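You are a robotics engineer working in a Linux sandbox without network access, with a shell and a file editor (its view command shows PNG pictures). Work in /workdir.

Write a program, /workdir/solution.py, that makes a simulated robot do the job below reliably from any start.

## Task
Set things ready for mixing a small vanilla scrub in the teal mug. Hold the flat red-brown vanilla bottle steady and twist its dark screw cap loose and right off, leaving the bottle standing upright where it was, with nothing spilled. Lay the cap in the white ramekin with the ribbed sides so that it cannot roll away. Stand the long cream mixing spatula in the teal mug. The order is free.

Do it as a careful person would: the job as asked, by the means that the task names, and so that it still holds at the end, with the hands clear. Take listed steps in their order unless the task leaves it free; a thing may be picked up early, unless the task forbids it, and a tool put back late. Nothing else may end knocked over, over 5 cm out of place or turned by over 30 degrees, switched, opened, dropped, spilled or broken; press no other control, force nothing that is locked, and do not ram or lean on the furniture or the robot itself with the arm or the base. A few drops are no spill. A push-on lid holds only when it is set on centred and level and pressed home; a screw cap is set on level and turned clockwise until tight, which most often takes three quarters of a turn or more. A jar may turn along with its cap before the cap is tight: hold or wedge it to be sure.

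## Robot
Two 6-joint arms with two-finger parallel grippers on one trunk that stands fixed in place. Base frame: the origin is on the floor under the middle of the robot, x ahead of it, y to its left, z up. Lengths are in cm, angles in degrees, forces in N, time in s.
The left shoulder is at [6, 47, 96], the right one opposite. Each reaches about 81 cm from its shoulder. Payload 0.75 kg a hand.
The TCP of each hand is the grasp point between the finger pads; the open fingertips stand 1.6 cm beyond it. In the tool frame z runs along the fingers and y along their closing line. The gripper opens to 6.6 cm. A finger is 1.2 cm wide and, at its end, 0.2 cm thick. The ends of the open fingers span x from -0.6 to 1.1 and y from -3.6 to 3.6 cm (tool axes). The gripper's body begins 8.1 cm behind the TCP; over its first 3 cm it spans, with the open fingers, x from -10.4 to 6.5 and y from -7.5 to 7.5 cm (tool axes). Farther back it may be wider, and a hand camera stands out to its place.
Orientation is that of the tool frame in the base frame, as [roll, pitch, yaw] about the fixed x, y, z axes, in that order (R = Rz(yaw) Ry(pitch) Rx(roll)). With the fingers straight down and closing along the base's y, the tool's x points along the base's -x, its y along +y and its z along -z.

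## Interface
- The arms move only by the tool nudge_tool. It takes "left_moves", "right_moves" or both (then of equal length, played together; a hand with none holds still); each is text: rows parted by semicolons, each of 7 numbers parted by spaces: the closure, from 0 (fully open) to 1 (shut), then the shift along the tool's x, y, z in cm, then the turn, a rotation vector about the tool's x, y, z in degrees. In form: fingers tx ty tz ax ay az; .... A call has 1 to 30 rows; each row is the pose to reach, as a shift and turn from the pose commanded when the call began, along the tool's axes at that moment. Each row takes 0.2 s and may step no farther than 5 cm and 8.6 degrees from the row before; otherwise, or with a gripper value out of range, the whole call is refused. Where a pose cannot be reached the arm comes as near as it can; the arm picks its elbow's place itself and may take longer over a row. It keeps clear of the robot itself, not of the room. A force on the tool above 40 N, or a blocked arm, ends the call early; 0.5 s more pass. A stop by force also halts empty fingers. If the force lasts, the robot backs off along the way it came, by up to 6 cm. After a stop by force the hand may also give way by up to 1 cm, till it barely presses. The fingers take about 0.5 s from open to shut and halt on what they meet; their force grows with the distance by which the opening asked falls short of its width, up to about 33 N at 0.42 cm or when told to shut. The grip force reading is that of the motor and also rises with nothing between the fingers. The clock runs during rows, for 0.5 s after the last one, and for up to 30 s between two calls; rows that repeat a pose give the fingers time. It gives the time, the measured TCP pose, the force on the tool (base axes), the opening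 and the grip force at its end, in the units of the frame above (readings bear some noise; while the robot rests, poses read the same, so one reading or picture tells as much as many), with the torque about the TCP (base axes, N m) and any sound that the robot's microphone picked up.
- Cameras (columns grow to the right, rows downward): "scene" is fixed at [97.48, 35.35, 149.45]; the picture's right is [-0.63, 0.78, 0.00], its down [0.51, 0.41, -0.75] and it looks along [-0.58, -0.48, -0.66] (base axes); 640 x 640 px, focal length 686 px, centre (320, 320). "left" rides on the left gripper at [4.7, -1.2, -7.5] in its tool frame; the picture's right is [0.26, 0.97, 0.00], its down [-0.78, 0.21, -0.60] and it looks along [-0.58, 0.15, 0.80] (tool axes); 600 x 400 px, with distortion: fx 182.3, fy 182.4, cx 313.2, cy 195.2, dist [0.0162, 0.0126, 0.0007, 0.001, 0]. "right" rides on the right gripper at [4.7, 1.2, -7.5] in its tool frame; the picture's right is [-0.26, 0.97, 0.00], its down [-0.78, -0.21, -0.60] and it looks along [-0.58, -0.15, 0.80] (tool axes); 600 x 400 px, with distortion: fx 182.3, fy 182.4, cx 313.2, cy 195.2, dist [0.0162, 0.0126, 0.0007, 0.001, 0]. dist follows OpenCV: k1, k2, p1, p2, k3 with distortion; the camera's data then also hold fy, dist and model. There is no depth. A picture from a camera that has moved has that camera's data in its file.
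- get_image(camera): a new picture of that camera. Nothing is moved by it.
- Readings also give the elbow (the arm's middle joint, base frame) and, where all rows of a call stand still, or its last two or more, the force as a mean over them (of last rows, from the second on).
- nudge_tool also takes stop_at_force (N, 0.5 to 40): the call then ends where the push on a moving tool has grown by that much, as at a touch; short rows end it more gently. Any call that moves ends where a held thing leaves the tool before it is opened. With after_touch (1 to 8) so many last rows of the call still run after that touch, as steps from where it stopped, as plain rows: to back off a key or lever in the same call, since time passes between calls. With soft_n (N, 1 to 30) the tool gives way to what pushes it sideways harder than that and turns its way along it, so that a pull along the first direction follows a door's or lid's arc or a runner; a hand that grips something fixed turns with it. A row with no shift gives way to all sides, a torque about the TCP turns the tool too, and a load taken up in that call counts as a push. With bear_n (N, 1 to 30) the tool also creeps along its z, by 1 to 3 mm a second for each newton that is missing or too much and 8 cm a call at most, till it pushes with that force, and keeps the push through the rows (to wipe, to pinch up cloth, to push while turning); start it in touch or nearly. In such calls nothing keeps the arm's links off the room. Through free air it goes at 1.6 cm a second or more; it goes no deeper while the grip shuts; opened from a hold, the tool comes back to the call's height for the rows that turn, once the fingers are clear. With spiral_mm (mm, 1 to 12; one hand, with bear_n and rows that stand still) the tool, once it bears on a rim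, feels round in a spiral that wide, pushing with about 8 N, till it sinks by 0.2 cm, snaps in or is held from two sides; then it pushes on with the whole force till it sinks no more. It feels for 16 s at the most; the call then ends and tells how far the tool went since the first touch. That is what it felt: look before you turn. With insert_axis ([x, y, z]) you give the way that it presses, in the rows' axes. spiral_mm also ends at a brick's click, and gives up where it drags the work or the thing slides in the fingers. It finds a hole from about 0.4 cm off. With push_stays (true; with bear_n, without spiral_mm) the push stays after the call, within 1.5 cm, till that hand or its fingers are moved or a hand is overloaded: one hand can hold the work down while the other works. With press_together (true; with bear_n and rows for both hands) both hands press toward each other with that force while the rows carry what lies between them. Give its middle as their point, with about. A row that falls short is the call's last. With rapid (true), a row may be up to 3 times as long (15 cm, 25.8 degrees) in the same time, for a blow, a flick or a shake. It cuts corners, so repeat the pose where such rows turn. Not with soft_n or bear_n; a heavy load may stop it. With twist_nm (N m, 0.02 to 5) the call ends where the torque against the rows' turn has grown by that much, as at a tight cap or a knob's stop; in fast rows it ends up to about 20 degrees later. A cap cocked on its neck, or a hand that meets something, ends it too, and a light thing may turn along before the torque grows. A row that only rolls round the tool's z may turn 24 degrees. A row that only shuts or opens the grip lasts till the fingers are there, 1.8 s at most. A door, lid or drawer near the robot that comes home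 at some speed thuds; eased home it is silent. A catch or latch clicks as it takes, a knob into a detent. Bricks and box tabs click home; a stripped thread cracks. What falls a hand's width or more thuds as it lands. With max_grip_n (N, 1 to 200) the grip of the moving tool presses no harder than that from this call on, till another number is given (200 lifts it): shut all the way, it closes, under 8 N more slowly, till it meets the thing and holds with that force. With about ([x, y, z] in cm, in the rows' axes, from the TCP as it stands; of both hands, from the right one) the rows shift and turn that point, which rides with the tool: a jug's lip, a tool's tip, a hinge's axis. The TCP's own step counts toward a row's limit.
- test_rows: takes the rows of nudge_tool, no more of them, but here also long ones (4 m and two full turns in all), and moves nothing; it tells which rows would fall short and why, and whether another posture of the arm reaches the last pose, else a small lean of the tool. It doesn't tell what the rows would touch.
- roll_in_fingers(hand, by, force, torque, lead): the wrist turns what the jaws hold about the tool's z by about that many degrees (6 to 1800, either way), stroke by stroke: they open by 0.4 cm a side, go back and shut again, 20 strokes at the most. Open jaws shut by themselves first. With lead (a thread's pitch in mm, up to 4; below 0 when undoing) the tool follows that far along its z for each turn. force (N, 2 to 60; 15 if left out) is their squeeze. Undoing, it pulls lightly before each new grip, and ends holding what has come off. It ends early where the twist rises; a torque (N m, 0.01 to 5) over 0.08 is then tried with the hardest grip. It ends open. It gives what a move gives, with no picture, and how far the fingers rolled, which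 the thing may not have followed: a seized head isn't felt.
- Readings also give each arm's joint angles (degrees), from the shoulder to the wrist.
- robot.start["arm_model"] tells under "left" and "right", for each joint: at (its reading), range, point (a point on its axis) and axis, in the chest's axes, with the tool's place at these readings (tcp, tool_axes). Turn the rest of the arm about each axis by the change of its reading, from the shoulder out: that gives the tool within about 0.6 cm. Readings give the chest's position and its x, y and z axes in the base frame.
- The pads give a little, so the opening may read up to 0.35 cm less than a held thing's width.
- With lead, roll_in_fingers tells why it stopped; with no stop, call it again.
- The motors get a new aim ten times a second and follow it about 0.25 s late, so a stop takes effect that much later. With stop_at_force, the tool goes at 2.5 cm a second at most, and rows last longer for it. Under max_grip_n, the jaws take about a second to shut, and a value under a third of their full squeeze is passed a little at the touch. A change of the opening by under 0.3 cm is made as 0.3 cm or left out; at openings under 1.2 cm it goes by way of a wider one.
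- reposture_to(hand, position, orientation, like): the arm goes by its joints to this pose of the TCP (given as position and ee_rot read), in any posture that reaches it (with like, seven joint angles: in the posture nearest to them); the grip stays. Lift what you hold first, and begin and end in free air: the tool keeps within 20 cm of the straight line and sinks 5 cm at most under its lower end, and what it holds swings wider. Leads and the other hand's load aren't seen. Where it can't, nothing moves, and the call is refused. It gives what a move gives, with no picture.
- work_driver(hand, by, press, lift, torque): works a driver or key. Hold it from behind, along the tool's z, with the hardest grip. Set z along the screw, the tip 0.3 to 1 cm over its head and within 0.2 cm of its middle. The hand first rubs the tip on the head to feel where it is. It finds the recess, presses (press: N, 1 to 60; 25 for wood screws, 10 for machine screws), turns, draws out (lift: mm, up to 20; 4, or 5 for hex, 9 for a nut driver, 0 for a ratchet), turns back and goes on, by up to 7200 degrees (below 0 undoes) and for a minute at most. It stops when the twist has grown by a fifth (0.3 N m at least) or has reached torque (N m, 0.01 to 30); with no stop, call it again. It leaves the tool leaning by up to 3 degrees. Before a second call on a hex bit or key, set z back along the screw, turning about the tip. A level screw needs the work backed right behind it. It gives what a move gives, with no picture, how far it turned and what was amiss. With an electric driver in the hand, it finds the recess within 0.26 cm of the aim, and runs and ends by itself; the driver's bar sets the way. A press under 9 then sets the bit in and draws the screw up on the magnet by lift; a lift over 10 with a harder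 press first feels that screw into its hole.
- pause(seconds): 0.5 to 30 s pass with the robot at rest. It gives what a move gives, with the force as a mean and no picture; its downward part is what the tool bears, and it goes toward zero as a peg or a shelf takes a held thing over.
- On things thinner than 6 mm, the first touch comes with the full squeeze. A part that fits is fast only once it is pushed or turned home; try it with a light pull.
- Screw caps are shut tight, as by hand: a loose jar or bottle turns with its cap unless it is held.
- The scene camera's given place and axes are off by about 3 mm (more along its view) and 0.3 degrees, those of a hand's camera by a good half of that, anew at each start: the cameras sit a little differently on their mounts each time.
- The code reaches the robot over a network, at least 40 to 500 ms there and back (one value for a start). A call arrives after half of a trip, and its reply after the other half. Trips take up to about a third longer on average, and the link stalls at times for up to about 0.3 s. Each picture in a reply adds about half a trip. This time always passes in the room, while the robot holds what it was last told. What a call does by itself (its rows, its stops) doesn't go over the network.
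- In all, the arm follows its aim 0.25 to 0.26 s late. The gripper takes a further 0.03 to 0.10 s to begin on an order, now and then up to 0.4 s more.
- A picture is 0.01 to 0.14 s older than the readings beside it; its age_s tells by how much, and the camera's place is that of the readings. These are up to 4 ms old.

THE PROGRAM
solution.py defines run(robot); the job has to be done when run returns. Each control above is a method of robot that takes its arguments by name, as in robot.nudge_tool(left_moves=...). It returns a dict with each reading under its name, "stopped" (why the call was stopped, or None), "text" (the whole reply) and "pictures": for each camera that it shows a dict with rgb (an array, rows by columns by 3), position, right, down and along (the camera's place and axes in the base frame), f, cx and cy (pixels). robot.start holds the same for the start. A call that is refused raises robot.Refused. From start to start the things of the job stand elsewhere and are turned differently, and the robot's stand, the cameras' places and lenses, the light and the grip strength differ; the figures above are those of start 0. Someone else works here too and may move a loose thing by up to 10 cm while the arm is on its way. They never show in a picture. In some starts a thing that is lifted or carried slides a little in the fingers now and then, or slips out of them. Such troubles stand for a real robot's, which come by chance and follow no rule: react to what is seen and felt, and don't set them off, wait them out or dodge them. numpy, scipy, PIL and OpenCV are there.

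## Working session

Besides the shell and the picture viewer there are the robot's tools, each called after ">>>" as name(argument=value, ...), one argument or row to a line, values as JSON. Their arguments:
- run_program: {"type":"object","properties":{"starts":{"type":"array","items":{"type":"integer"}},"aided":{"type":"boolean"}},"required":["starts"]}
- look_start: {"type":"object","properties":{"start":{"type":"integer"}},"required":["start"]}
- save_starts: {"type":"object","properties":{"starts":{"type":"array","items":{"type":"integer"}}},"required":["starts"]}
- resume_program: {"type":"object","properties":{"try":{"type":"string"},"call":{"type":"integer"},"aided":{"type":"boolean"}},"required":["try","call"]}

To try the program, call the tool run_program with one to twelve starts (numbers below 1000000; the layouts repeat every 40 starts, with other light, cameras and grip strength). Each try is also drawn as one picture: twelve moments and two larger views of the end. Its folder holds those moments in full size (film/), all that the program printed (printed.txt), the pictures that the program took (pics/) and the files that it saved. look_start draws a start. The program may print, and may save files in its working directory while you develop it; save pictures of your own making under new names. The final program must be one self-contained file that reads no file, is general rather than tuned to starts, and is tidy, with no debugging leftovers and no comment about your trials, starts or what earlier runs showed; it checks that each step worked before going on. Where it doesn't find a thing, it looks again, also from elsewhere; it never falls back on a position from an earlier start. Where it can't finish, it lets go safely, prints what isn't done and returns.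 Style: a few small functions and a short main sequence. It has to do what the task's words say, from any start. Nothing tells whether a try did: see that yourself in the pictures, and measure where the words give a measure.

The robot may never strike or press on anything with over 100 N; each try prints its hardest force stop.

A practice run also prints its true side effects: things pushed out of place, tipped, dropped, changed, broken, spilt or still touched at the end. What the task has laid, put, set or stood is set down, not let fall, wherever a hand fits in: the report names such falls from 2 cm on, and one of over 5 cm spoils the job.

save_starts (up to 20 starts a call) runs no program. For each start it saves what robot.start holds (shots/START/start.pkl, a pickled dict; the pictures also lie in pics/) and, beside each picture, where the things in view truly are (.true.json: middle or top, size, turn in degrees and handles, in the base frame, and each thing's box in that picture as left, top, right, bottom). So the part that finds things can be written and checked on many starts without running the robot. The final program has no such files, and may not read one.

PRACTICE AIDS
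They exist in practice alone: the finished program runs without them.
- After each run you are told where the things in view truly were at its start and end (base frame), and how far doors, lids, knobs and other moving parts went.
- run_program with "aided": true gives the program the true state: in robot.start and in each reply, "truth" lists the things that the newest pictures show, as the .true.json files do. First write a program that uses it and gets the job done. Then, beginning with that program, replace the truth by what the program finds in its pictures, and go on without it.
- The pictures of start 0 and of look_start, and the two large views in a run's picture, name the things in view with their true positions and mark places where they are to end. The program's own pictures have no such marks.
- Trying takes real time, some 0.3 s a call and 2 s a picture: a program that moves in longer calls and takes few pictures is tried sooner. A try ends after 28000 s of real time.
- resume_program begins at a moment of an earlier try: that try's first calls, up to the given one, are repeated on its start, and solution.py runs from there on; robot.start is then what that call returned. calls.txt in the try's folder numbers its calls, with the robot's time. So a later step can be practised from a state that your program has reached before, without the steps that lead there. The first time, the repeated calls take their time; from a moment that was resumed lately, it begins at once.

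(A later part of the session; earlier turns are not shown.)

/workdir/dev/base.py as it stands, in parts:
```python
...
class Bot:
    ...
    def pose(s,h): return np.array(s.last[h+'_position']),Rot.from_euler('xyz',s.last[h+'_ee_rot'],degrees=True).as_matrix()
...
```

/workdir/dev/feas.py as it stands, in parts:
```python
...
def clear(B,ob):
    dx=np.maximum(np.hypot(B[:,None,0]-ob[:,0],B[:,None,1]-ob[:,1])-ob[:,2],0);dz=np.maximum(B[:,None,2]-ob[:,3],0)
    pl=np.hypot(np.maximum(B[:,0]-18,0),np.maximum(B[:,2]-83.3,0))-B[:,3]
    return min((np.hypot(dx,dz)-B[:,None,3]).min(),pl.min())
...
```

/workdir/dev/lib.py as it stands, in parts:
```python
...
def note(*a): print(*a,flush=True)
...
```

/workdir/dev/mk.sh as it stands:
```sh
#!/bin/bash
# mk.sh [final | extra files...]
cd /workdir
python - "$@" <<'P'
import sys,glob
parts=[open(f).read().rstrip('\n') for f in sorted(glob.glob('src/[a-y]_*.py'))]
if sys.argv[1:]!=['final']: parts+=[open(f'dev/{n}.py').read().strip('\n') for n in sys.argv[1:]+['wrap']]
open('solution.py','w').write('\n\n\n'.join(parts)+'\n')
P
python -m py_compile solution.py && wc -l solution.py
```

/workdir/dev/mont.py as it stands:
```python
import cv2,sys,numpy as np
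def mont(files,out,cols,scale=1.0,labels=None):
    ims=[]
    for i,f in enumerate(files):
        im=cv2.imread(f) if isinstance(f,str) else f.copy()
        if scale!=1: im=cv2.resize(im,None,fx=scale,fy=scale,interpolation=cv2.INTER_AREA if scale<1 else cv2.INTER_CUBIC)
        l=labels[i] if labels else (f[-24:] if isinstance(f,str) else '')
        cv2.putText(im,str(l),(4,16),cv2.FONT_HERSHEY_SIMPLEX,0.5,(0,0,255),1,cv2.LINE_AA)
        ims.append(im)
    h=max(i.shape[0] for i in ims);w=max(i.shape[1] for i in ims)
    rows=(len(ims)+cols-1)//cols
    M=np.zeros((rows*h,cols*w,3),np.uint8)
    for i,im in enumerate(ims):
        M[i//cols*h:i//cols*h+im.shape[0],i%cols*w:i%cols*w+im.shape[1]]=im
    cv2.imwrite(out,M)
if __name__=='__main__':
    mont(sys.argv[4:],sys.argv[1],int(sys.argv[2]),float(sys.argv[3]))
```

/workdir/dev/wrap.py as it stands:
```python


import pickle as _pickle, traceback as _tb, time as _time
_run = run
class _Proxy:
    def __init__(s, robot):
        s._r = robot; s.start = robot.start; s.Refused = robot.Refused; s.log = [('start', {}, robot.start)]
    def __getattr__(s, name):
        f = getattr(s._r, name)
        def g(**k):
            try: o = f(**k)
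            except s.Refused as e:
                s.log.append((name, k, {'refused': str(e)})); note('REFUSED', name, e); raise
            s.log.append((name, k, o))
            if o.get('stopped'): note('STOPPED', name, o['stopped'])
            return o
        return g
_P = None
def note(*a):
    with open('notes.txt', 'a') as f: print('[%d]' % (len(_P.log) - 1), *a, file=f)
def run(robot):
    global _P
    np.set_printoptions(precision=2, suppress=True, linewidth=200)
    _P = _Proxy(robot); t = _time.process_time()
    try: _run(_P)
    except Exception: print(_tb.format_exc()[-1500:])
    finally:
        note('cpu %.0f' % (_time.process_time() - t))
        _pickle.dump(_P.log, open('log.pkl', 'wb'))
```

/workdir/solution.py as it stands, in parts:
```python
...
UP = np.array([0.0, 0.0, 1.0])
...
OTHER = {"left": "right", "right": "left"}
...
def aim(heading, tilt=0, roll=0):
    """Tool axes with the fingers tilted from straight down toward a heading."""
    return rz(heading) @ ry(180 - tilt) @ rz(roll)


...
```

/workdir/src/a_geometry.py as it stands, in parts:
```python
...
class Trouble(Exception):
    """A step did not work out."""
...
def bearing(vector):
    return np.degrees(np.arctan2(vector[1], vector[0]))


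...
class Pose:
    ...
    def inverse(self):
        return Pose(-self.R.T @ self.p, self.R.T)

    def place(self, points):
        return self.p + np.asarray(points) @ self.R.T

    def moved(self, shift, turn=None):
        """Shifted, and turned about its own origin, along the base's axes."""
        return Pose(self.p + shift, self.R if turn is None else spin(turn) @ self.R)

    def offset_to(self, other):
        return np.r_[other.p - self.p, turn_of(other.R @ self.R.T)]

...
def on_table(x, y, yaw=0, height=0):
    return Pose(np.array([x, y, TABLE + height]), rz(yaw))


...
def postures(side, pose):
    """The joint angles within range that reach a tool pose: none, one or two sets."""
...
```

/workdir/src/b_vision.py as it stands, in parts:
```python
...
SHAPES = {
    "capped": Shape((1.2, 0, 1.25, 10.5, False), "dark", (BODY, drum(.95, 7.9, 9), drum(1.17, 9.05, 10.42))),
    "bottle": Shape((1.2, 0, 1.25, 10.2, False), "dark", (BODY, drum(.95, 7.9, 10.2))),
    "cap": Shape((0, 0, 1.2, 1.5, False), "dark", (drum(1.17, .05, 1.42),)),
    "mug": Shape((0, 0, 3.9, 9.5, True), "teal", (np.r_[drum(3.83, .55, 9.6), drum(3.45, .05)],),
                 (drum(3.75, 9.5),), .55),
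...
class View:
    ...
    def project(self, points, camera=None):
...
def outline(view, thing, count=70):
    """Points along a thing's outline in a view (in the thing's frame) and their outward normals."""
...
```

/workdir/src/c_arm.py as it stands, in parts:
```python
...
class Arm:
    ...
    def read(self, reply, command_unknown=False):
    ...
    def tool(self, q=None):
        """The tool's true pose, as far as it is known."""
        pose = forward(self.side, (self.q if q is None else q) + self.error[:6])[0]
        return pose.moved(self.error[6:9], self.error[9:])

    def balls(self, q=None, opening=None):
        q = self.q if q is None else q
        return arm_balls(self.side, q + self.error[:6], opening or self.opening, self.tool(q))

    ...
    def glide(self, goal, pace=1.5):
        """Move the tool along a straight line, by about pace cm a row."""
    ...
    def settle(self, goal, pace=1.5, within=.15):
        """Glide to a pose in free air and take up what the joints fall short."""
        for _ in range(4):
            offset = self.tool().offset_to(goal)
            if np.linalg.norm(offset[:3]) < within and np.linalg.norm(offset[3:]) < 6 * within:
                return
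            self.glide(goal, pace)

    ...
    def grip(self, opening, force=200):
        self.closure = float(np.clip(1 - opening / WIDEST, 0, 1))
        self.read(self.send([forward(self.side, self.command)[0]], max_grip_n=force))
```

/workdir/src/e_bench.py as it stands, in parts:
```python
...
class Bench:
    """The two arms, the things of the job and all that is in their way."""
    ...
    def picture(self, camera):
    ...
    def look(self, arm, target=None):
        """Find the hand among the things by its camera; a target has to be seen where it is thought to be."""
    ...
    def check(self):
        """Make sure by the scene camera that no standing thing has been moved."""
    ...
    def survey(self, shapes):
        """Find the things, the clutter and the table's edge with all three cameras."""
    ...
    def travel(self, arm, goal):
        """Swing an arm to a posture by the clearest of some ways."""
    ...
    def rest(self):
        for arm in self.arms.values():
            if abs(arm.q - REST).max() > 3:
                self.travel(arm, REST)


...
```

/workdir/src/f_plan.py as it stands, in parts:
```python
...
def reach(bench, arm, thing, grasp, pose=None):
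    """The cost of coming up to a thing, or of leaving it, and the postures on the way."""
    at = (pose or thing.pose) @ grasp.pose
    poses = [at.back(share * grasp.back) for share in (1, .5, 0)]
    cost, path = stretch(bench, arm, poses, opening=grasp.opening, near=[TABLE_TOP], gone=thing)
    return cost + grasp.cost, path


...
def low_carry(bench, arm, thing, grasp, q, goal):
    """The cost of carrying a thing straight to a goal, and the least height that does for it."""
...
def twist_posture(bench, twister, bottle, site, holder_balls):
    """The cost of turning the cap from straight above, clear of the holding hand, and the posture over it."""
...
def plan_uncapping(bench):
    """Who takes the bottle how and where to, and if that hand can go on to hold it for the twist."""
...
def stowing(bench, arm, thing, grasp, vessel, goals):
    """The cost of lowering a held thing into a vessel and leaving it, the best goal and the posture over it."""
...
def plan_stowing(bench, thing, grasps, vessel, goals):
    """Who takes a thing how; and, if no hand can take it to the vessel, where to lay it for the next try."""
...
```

```bash
cd /workdir; cat > src/g_steps.py <<'E'
# ---------------------------------------------------------------- handling things

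def come_up(bench, arm, thing, goal, back, over):
    """Bring the open hand to goal(), looking on the way that the thing is still there."""
    bench.travel(arm, over)
    bench.check()
    for distance in (back / 2, 0):
        bench.look(arm, thing)
        arm.settle(goal().back(distance), within=.15 if distance == 0 else .4)
    bench.look(arm, thing)


def take(bench, arm, thing, grasp):
    path = reach(bench, arm, thing, grasp)[1]
    arm.grip(grasp.opening)
    come_up(bench, arm, thing, lambda: thing.pose @ grasp.pose, grasp.back, path[0])
    if grasp.pose.p[2] < 2:
        arm.glide((thing.pose @ grasp.pose).moved(-.5 * UP), .3)
    else:
        arm.settle(thing.pose @ grasp.pose)
    note('at', (thing.pose @ grasp.pose).offset_to(arm.tool()))
    arm.grip(0)
    note('took', thing.shape, arm.opening, (thing.pose @ grasp.pose).offset_to(arm.tool()))
    if abs(arm.opening - grasp.width) > .6:
        raise Trouble(f"the {arm.side} hand missed the {thing.shape}")
    arm.load, arm.grasp, arm.width = thing, thing.pose.inverse() @ arm.tool(), arm.opening


def still_held(arm):
    if arm.opening < arm.width - .6:
        raise Trouble(f"the {arm.load.shape} slipped out of the {arm.side} hand")


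def set_down(arm, goal):
    arm.settle((goal @ arm.grasp).moved(1.2 * UP), 1, within=.25)
    arm.glide((goal @ arm.grasp).moved(-.3 * UP), .3)
    note('set', goal.offset_to(arm.load.pose), arm.opening)
    still_held(arm)


def let_go(bench, arm, opening, back):
    arm.load = None
    arm.grip(opening)
    arm.glide(arm.tool().back(back).moved(.5 * UP))


def carry_low(bench, arm, goal):
    thing = arm.load
    lift = low_carry(bench, arm, thing, arm.grasp, arm.q, goal)[1]
    if not lift:
        raise Trouble(f"no clear way to carry the {thing.shape}")
    arm.settle(arm.tool().moved(lift * UP), .5, within=.4)
    still_held(arm)
    arm.glide((goal @ arm.grasp).moved(lift * UP), .8)
    still_held(arm)
    set_down(arm, goal)
    thing.pose = on_table(*thing.pose.p[:2], bearing(thing.pose.R[:, 0]))


def carry_high(bench, arm, over):
    for rise in (12, 8, 4, 2):
        if arm.postures(arm.tool().moved(rise * UP)):
            arm.glide(arm.tool().moved(rise * UP))
            break
    still_held(arm)
    bench.travel(arm, over)
    still_held(arm)


def stow(bench, arm, vessel, goals):
    thing = arm.load
    plan = stowing(bench, arm, thing, arm.grasp, vessel, goals(vessel))[1]
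    if not plan:
        raise Trouble(f"cannot reach into the {vessel.shape}")
    carry_high(bench, arm, plan[1])
    bench.check()
    goal = vessel.pose.inverse() @ plan[0]
    bench.look(arm, vessel)
    bench.picture('scene')
    at = vessel.pose @ goal @ arm.grasp
    arm.settle(at.moved((SHAPES[vessel.shape].bulk[3] + .5) * UP), within=.3)
    arm.settle(at.moved(1.5 * UP), 1, within=.25)
    arm.glide(at, .4)
    note('stow', at.offset_to(arm.tool()))
    bench.picture(arm.side);bench.picture('scene')
    still_held(arm)
    bench.stowed.append(thing)
    if thing.shape == "cap":
        arm.load = None
        arm.grip(arm.width + .8)
        arm.glide(arm.tool().moved(6 * UP))
    else:
        let_go(bench, arm, 3.2, 6)
    bench.picture(arm.side);bench.picture('scene')


def put_in(bench, thing, grasps, vessel, goals):
    for _ in range(3):
        arm, grasp, site = plan_stowing(bench, thing, grasps, vessel, goals(vessel))
        take(bench, arm, thing, grasp)
        if not site:
            stow(bench, arm, vessel, goals)
            return bench.rest()
        carry_high(bench, arm, arm.postures((site @ arm.grasp).moved(3 * UP), reach(bench, arm, thing, grasp, site)[1][-1])[0])
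        set_down(arm, site)
        let_go(bench, arm, grasp.opening, grasp.back)
        thing.pose = site
        bench.rest()


def uncap(bench):
    bottle = bench.things["bottle"]
    home = bottle.pose
    while True:
        holder, grasp, site, ready = plan_uncapping(bench)
        stays = site is bottle.pose
        take(bench, holder, bottle, grasp)
        if not stays:
            carry_low(bench, holder, site)
        if ready:
            break
        let_go(bench, holder, grasp.opening, grasp.back)
        bench.rest()
    twister = bench.arms[OTHER[holder.side]]
    over = twist_posture(bench, twister, bottle, bottle.pose, holder.balls())[1]
    twister.grip(4.5)
    axes = aim(bearing(-twister.tool(over).R[:, 0]))
    bench.travel(twister, over)
    for back in (2.5, 0):
        bench.look(twister)
        twister.settle(Pose(bottle.pose.p + (TWIST_HEIGHT + back) * UP, axes))
    bench.look(twister); bench.picture('scene'); bench.picture(holder.side)
    for by in (-90, -1080):
        reply = bench.robot.roll_in_fingers(hand=twister.side, by=by, force=30, torque=1.5, lead=-3)
        note(reply['text'])
        twister.read(reply, True); holder.read(reply)
        bench.picture('scene'); bench.picture(holder.side); bench.picture(twister.side)
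    twister.glide(twister.tool().moved(4 * UP), .5)
    bench.picture('scene'); bench.picture(holder.side); bench.picture(twister.side)


def run(robot):
    bench = Bench(robot)
    bench.survey({"mug": "mug", "bottle": "capped", "ramekin": "ramekin", "spatula": "spatula"})
    put_in(bench, bench.things["spatula"], SPATULA_GRASPS, bench.things["mug"], in_mug)
    uncap(bench)
E
bash dev/mk.sh
```

```text
1223 solution.py
```

>>> run_program(
  starts=[8],
  aided=true,
)

```text
start 8: the program ran to its end; ended at 77 s after 53 calls; force stops 0; side effects: none; picture: runs/008_start8/film.png
truly, at the start (base frame, cm): vanilla extract bottle middle [44.2, -0.9, 81.1], turned -85.0 degrees; vanilla cap middle [44.2, -0.9, 85.8], turned -85.0 degrees; table ramekin top [28.0, 5.9, 76.8], turned -123.0 degrees; mixing spatula middle [41.6, 11.9, 76.2], turned -59.0 degrees; mug middle [40.5, -11.2, 80.7], turned 150.0 degrees; ramekin middle [28.0, 5.9, 78.3], turned -123.0 degrees; lid middle [51.5, 12.5, 83.4], turned -70.0 degrees; lid middle [60.0, -11.5, 83.4], turned -105.0 degrees; gift jar lid middle [55.5, 0.0, 81.1], turned -90.0 degrees; lid middle [63.5, -18.5, 83.4], turned -80.0 degrees; eucalyptus oil bottle middle [51.5, 12.5, 80.0], turned -70.0 degrees; tea tree oil bottle middle [60.0, -11.5, 80.0], turned -105.0 degrees; small gift jar middle [55.5, 0.0, 78.8], turned -90.0 degrees; lavender oil bottle middle [63.5, -18.5, 80.0], turned -80.0 degrees; metal screw band middle [58.5, -35.1, 76.8], turned -60.0 degrees
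truly, at the end (base frame, cm): vanilla extract bottle middle [44.2, -0.9, 81.1], turned -85.0 degrees; vanilla cap middle [44.2, -0.9, 85.8], turned -85.0 degrees; table ramekin top [28.0, 5.9, 76.8], turned -123.0 degrees; mixing spatula middle [43.7, -13.4, 83.9], turned 142.0 degrees; mug middle [40.5, -11.2, 80.7], turned 151.0 degrees; eucalyptus oil bottle middle [51.5, 12.5, 80.0], turned -70.0 degrees; gift jar lid middle [55.5, 0.0, 81.1], turned -90.0 degrees; small gift jar middle [55.5, 0.0, 78.8], turned -90.0 degrees; ramekin middle [28.0, 5.9, 78.3], turned -123.0 degrees; gift jar lid middle [63.0, 11.5, 81.1], turned -50.0 degrees; small gift jar middle [63.0, 11.5, 78.8], turned -50.0 degrees; lid middle [60.0, -11.5, 83.4], turned -105.0 degrees; tea tree oil bottle middle [60.0, -11.5, 80.0], turned -105.0 degrees; lid middle [63.5, -18.5, 83.4], turned -80.0 degrees; lavender oil bottle middle [63.5, -18.5, 80.0], turned -80.0 degrees; white sugar tub lid middle [75.5, -2.5, 83.2], turned -96.0 degrees
truly, parts that move: dial turns from 0 (shut) to 355 (open) degrees: 0 at the start, 0 to 0 on the way, 0 at the end
Traceback (most recent call last):
  File "solution.py", line 1219, in run
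    try: _run(_P)
         ~~~~^^^^
  File "solution.py", line 1194, in run
    uncap(bench)
    ~~~~~^^^^^^^
  File "solution.py", line 1165, in uncap
    take(bench, holder, bottle, grasp)
    ~~~~^^^^^^^^^^^^^^^^^^^^^^^^^^^^^^
  File "solution.py", line 1064, in take
    come_up(bench, arm, thing, lambda: thing.pose @ grasp.pose, grasp.back, path[0])
    ~~~~~~~^^^^^^^^^^^^^^^^^^^^^^^^^^^^^^^^^^^^^^^^^^^^^^^^^^^^^^^^^^^^^^^^^^^^^^^^^
  File "solution.py", line 1056, in come_up
    bench.look(arm, thing)
    ~~~~~~~~~~^^^^^^^^^^^^
  File "solution.py", line 728, in look
    raise Trouble(f"the {target.shape} is no longer where it was")
<run_path>.Trouble: the capped is no longer where it was
```

```bash
cd /workdir; wc -l src/*; cat runs/008_start8/notes.txt; cat >> dev/wrap.py <<'E'
def _overlay(v, things, tag):
    im = v.rgb[..., ::-1].astype(np.uint8).copy()
    cs, _ = cv2.findContours(v.hidden, cv2.RETR_LIST, cv2.CHAIN_APPROX_SIMPLE); cv2.drawContours(im, cs, -1, (255, 100, 0), 1)
    for t in things:
        try:
            for u in v.project(t.pose.place(outline(v, t, 90)[0])): cv2.circle(im, tuple(int(x) for x in np.rint(u)), 0, (0, 0, 255), -1)
        except Exception: pass
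    cv2.imwrite('ov_%03d_%s.jpg' % (tag, v.name), im, [cv2.IMWRITE_JPEG_QUALITY, 95])
_picture = Bench.picture
_pending = []
def _flush():
    for b, v, tag in _pending: _overlay(v, list(b.things.values()) + b.clutter, tag)
    _pending.clear()
def _pic(s, camera):
    v = _picture(s, camera); _pending.append((s, v, len(_P.log) - 1)); return v
Bench.picture = _pic
E
sed -i 's/^            try: o = f(\*\*k)/            _flush()\n            try: o = f(**k)/; s/^        note(.cpu/        _flush()\n&/' dev/wrap.py
cat > dev/sh.py <<'E'
import sys,glob,pickle,cv2
from mont import mont
rn=glob.glob('/workdir/runs/'+sys.argv[1]+'*')[0];cols=int(sys.argv[2]);sc=float(sys.argv[3])
L=pickle.load(open(rn+'/log.pkl','rb'));ims=[];lab=[]
idx=[k for a in sys.argv[4:] for k in (range(int(a.split('-')[0]),int(a.split('-')[-1])+1))]
for k in idx:
    if k<len(L) and L[k][0]=='get_image':
        f=glob.glob(rn+'/ov_%03d_*'%k);im=cv2.imread(f[0]) if f else list(L[k][2]['pictures'].values())[0]['rgb'][...,::-1]
        ims.append(cv2.resize(im,(480,480)) if im.shape[0]==640 and len(idx)>3 else im);lab.append('%d %s'%(k,L[k][1]['camera']))
mont(ims,'/workdir/dev/z.png',cols,sc,lab)
E
cd dev; python sh.py 008_start8 4 .8 20-53
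```

```text
  159 src/a_geometry.py
  304 src/b_vision.py
  119 src/c_arm.py
   84 src/d_map.py
  149 src/e_bench.py
  223 src/f_plan.py
  146 src/g_steps.py
 1184 total
[17] plan_stowing 6.1 spatula ('left', array([-6.95,  0.  ,  1.6 ]), array([ 0.,  0., -1.]), array([-1.,  0., -0.]), None)
[20] check mug 1.00 0.99 [-0.01  0.16  0.  ]
[20] check capped 1.00 0.95 [-0.02  0.06  0.  ]
[20] check ramekin 1.00 0.96 [ 0.09 -0.04  0.  ]
[20] check spatula 0.99 1.05 [-0.08 -0.04  0.  ]
[21] look left spatula 1.00 0.89 [-0.35  0.06 -0.05  2.47  0.03  1.55  0.1  -0.19  0.1  -0.21 -0.33  0.22] [41.57 11.22 76.  ]
[23] look left spatula 1.00 0.99 [-0.33  0.02 -0.04  2.47  0.01  1.56  0.03 -0.2   0.1  -0.49 -0.55  0.15] [41.53 11.15 76.  ]
[26] look left spatula 1.00 1.00 [-0.38  0.03 -0.08  2.52  0.02  1.52  0.04 -0.19  0.02 -0.51 -0.57  0.28] [41.55 11.18 76.  ]
[27] at [ 0.07 -0.09  0.01 -0.08 -0.2  -0.56]
[28] took spatula 1.31 [-0.26 -0.45 -0.03 -0.36 -0.07 -0.49]
[33] check mug 0.90 1.09 [-0.01  0.16  0.  ]
[33] check capped 1.00 1.01 [-0.    0.06  0.  ]
[33] check ramekin 1.00 1.00 [ 0.06 -0.03  0.  ]
[34] look left mug 0.09 0.94 [-0.47  0.04 -0.15  2.59  0.08  1.33 -0.02 -0.19  0.02 -0.38 -0.62  0.37] [ 41.95 -12.84  76.  ]
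[40] stow [ 0.01 -0.06  0.05 -0.29 -0.02  0.01]
[48] plan_uncapping 43.2 ('left', 2.5, array([ 1.3, -0. ,  5.5]), array([-0.87,  0.  , -0.5 ]), array([-4.08, -1.29,  0.  ,  0.  ,  0.  ,  0.  ]), True)
[52] check mug 0.80 1.03 [0.06 0.16 0.  ]
[52] check capped 1.00 0.98 [-0.01  0.07  0.  ]
[52] check ramekin 1.00 0.96 [ 0.05 -0.03  0.  ]
[53] look left capped 1.00 0.49 [-0.52  0.01  0.02  2.62 -0.25  1.38 -0.02 -0.13  0.08 -0.05 -0.44  0.14] [44.08 -1.7  76.  ]
[53] cpu 23
```

View /workdir/dev/z.png

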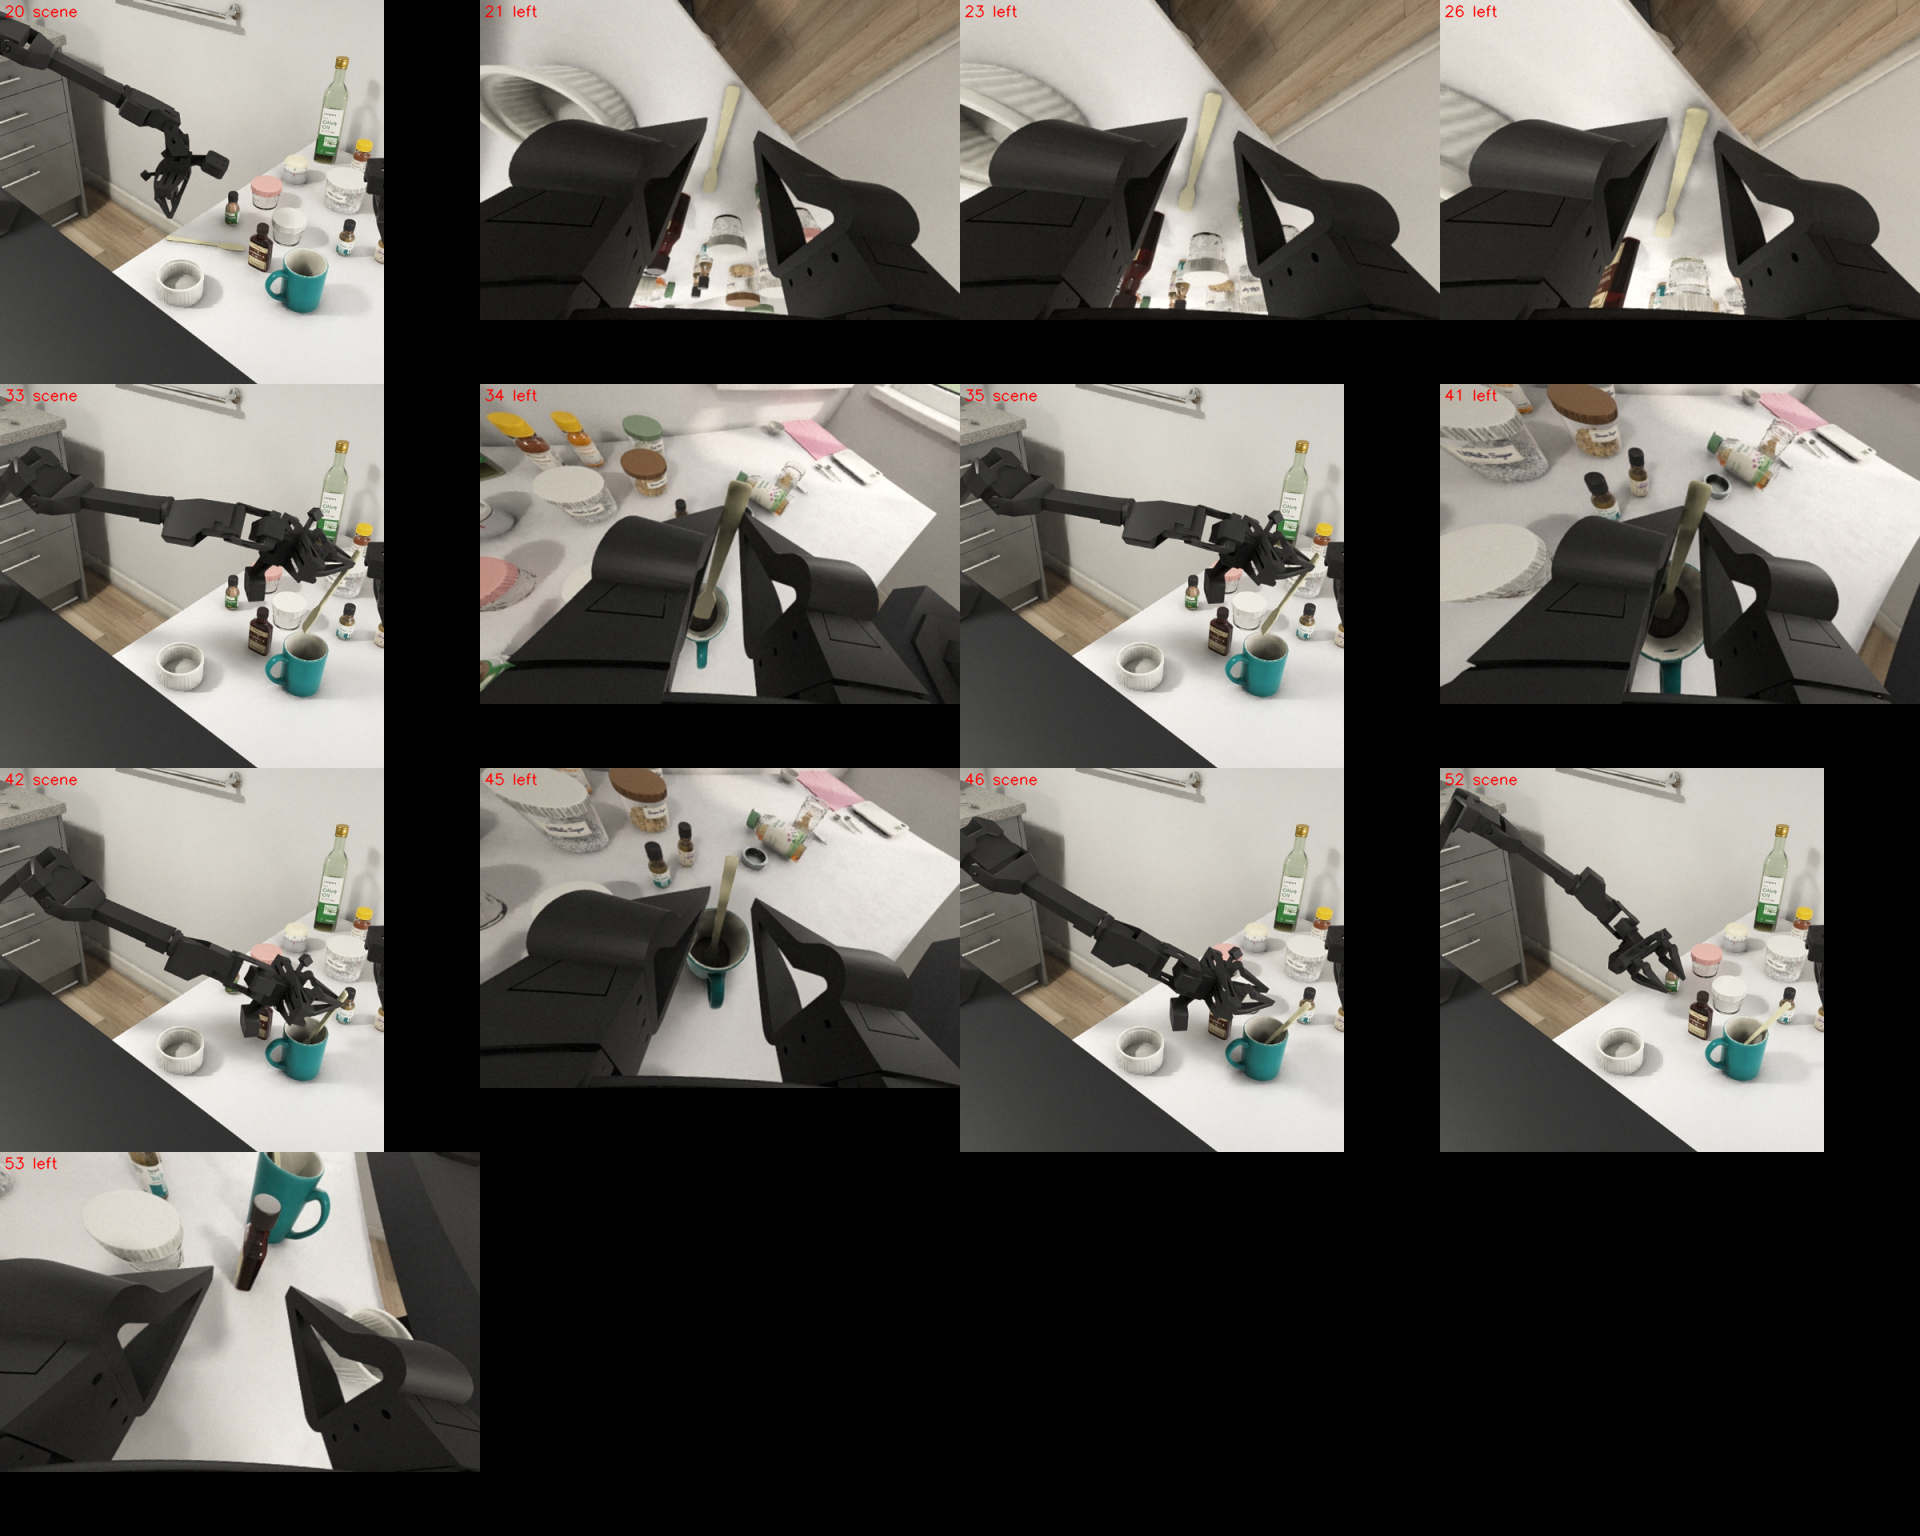

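```bash
cd /workdir; ls; ls src dev runs; wc -l src/*; cat dev/mk.sh; cat src/a_geometry.py
```

```text
__pycache__
dev
pics
runs
shots
solution.py
src
start0
dev:
D.pkl
base.py
cal.py
cal2.py
e1.py
e2.py
e3.py
e4.py
e5.py
feas.py
feas2.py
fitshape.py
fr.py
g.py
kin.py
lib.py
m0.png
m10.png
m12.png
m24.png
m36.png
mk.sh
mont.py
p1.py
plat.py
plat2.py
sh.py
t1.py
t2.py
t3.py
t4.py
t5.py
t6.py
t7.py
t8.py
t8.txt
t9.py
truth.py
v1.py
wrap.py
z.png
z1.png
z2.png
z2.py

runs:
003_start1
004_start1
004_start14
004_start7
005_start14
005_start7
006_start0
006_start12
006_start34
006_start4
007_start10
007_start15
007_start2
007_start23
007_start34
007_start4
007_start6
007_start9
008_start8

src:
a_geometry.py
b_vision.py
c_arm.py
d_map.py
e_bench.py
f_plan.py
g_steps.py
  159 src/a_geometry.py
  304 src/b_vision.py
  119 src/c_arm.py
   84 src/d_map.py
  149 src/e_bench.py
  223 src/f_plan.py
  146 src/g_steps.py
 1184 total
#!/bin/bash
# mk.sh [final | extra files...]
cd /workdir
python - "$@" <<'P'
import sys,glob
parts=[open(f).read().rstrip('\n') for f in sorted(glob.glob('src/[a-y]_*.py'))]
if sys.argv[1:]!=['final']: parts+=[open(f'dev/{n}.py').read().strip('\n') for n in sys.argv[1:]+['wrap']]
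open('solution.py','w').write('\n\n\n'.join(parts)+'\n')
P
python -m py_compile solution.py && wc -l solution.py
"""Uncap the vanilla bottle, lay the cap in the ramekin, stand the spatula in the mug.

Lengths are in cm and angles in degrees, in the robot's base frame. The scene camera
finds the things; each hand's camera then tells where that hand truly is among them.
"""
import copy
import functools
import itertools
from dataclasses import dataclass, replace

import cv2
import numpy as np
from scipy import ndimage
from scipy.linalg import block_diag
from scipy.spatial.distance import cdist
from scipy.spatial.transform import Rotation

TABLE = 76.0
UP = np.array([0.0, 0.0, 1.0])
SIDE = {"left": -1, "right": 1}
OTHER = {"left": "right", "right": "left"}


class Trouble(Exception):
    """A step did not work out."""


# ---------------------------------------------------------------- poses and kinematics

def spin(vector):
    """Rotation matrix of a rotation vector."""
    return Rotation.from_rotvec(vector, degrees=True).as_matrix()


def turn_of(matrix):
    """Rotation vector of a rotation matrix."""
    return Rotation.from_matrix(matrix).as_rotvec(degrees=True)


def rz(angle):
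    c, s = np.cos(np.radians(angle)), np.sin(np.radians(angle))
    return np.array([[c, -s, 0], [s, c, 0], [0, 0, 1]])


def ry(angle):
    c, s = np.cos(np.radians(angle)), np.sin(np.radians(angle))
    return np.array([[c, 0, s], [0, 1, 0], [-s, 0, c]])


def bearing(vector):
    return np.degrees(np.arctan2(vector[1], vector[0]))


def wrap(angle, period=360):
    return (angle + period / 2) % period - period / 2


def aim(heading, tilt=0, roll=0):
    """Tool axes with the fingers tilted from straight down toward a heading."""
    return rz(heading) @ ry(180 - tilt) @ rz(roll)


@dataclass(frozen=True)
class Pose:
    p: np.ndarray
    R: np.ndarray

    def __matmul__(self, other):
        return Pose(self.p + self.R @ other.p, self.R @ other.R)

    def inverse(self):
        return Pose(-self.R.T @ self.p, self.R.T)

    def place(self, points):
        return self.p + np.asarray(points) @ self.R.T

    def moved(self, shift, turn=None):
        """Shifted, and turned about its own origin, along the base's axes."""
        return Pose(self.p + shift, self.R if turn is None else spin(turn) @ self.R)

    def offset_to(self, other):
        return np.r_[other.p - self.p, turn_of(other.R @ self.R.T)]

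    def back(self, distance):
        """Drawn back along its own z."""
        return self.moved(-distance * self.R[:, 2])

    def toward(self, other, shares):
        """Poses on the straight way to another one."""
        offset = self.offset_to(other)
        return [self.moved(share * offset[:3], share * offset[3:]) for share in shares]


def on_table(x, y, yaw=0, height=0):
    return Pose(np.array([x, y, TABLE + height]), rz(yaw))


UPPER_ARM, FOREARM, HAND, ELBOW_BEND = 30.59, 30.0, 19.97, 11.31
JOINT_LOW = np.array([-170, -100, 20, -172, -102, -172])
JOINT_HIGH = np.array([170, 68, 170, 172, 122, 172])


def shoulder(side):
    return np.array([6.0, -47.0 * SIDE[side], 96.0])


def forward(side, q):
    """Tool pose and elbow point at six joint angles."""
    s = SIDE[side]
    waist = rz(s * q[0])
    elbow = shoulder(side) + UPPER_ARM * (waist @ ry(q[1] + ELBOW_BEND))[:, 2]
    forearm = waist @ ry(q[1] + q[2])
    R = forearm @ rz(s * q[3]) @ ry(q[4]) @ rz(s * q[5])
    return Pose(elbow + FOREARM * forearm[:, 2] + HAND * R[:, 2], R), elbow


def postures(side, pose):
    """The joint angles within range that reach a tool pose: none, one or two sets."""
    s = SIDE[side]
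    wrist = pose.p - HAND * pose.R[:, 2] - shoulder(side)
    cosine = (wrist @ wrist - UPPER_ARM ** 2 - FOREARM ** 2) / (2 * UPPER_ARM * FOREARM)
    if abs(cosine) > 1:
        return []
    bend = np.arccos(cosine)
    lean = np.arctan2(np.hypot(*wrist[:2]), wrist[2]) - np.arctan2(
        FOREARM * np.sin(bend), UPPER_ARM + FOREARM * cosine)
    arm = [s * bearing(wrist), np.degrees(lean) - ELBOW_BEND, np.degrees(bend) + ELBOW_BEND]
    W = (rz(bearing(wrist)) @ ry(arm[1] + arm[2])).T @ pose.R
    pitch = np.degrees(np.arccos(np.clip(W[2, 2], -1, 1)))
    both = [np.array(arm + [s * bearing(k * W[:2, 2]), k * pitch, s * bearing(k * W[2, :2] * [-1, 1])])
            for k in (1, -1)]
    return [q for q in both if (q > JOINT_LOW).all() and (q < JOINT_HIGH).all()]


FINGER_BALLS = 18


@functools.lru_cache
def hand_balls(opening):
    """The gripper as balls (x, y, z, radius) in the tool frame, the fingers first."""
    finger = [(0, .3, 1, .6), (0, .4, -.3, .9), (0, .7, -1.8, 1.3), (-1, 1, -3.2, 1.2), (1.3, 1, -3.2, 1.2),
              (-1.5, 1, -4.8, 1.2), (1.9, 1, -4.6, 1.2), (-1, 1, -6.5, 1.2), (1, 1, -6.5, 1.2)]
    balls = [(x, s * (y + opening / 2), z, r) for s in (-1, 1) for x, y, z, r in finger]
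    balls += [(s * (2.3 - .17 * abs(y)), y, -8.5, 1.3) for s in (-1, 0, 1) for y in np.linspace(-6.4, 6.4, 9)]
    balls += [(5.4, y, -8.3, 1.1) for y in (-1.3, 1.3)]
    balls += [(x, y, z, 1.3) for y in (-1.1, 1.1)
              for x, z in [(-9.4, -11), (-9.9, -12), (-7.6, -12), (-8, -13), (-5, -12.8)]]
    return np.array(balls + [(0, 0, z, 3.2) for z in (-12, -15, -18, -20)])


def arm_balls(side, q, opening, pose=None):
    """Gripper, forearm and upper arm as balls in the base frame."""
    tool, elbow = forward(side, q)
    hand, steps = hand_balls(opening), np.linspace(0, 1, 9)[1:, None]
    wrist = tool.p - HAND * tool.R[:, 2]
    links = np.r_[wrist + steps * (elbow - wrist), elbow + steps * (shoulder(side) - elbow)]
    return np.r_[np.c_[(pose or tool).place(hand[:, :3]), hand[:, 3]], np.c_[links, np.full(len(links), 3.6)]]
```

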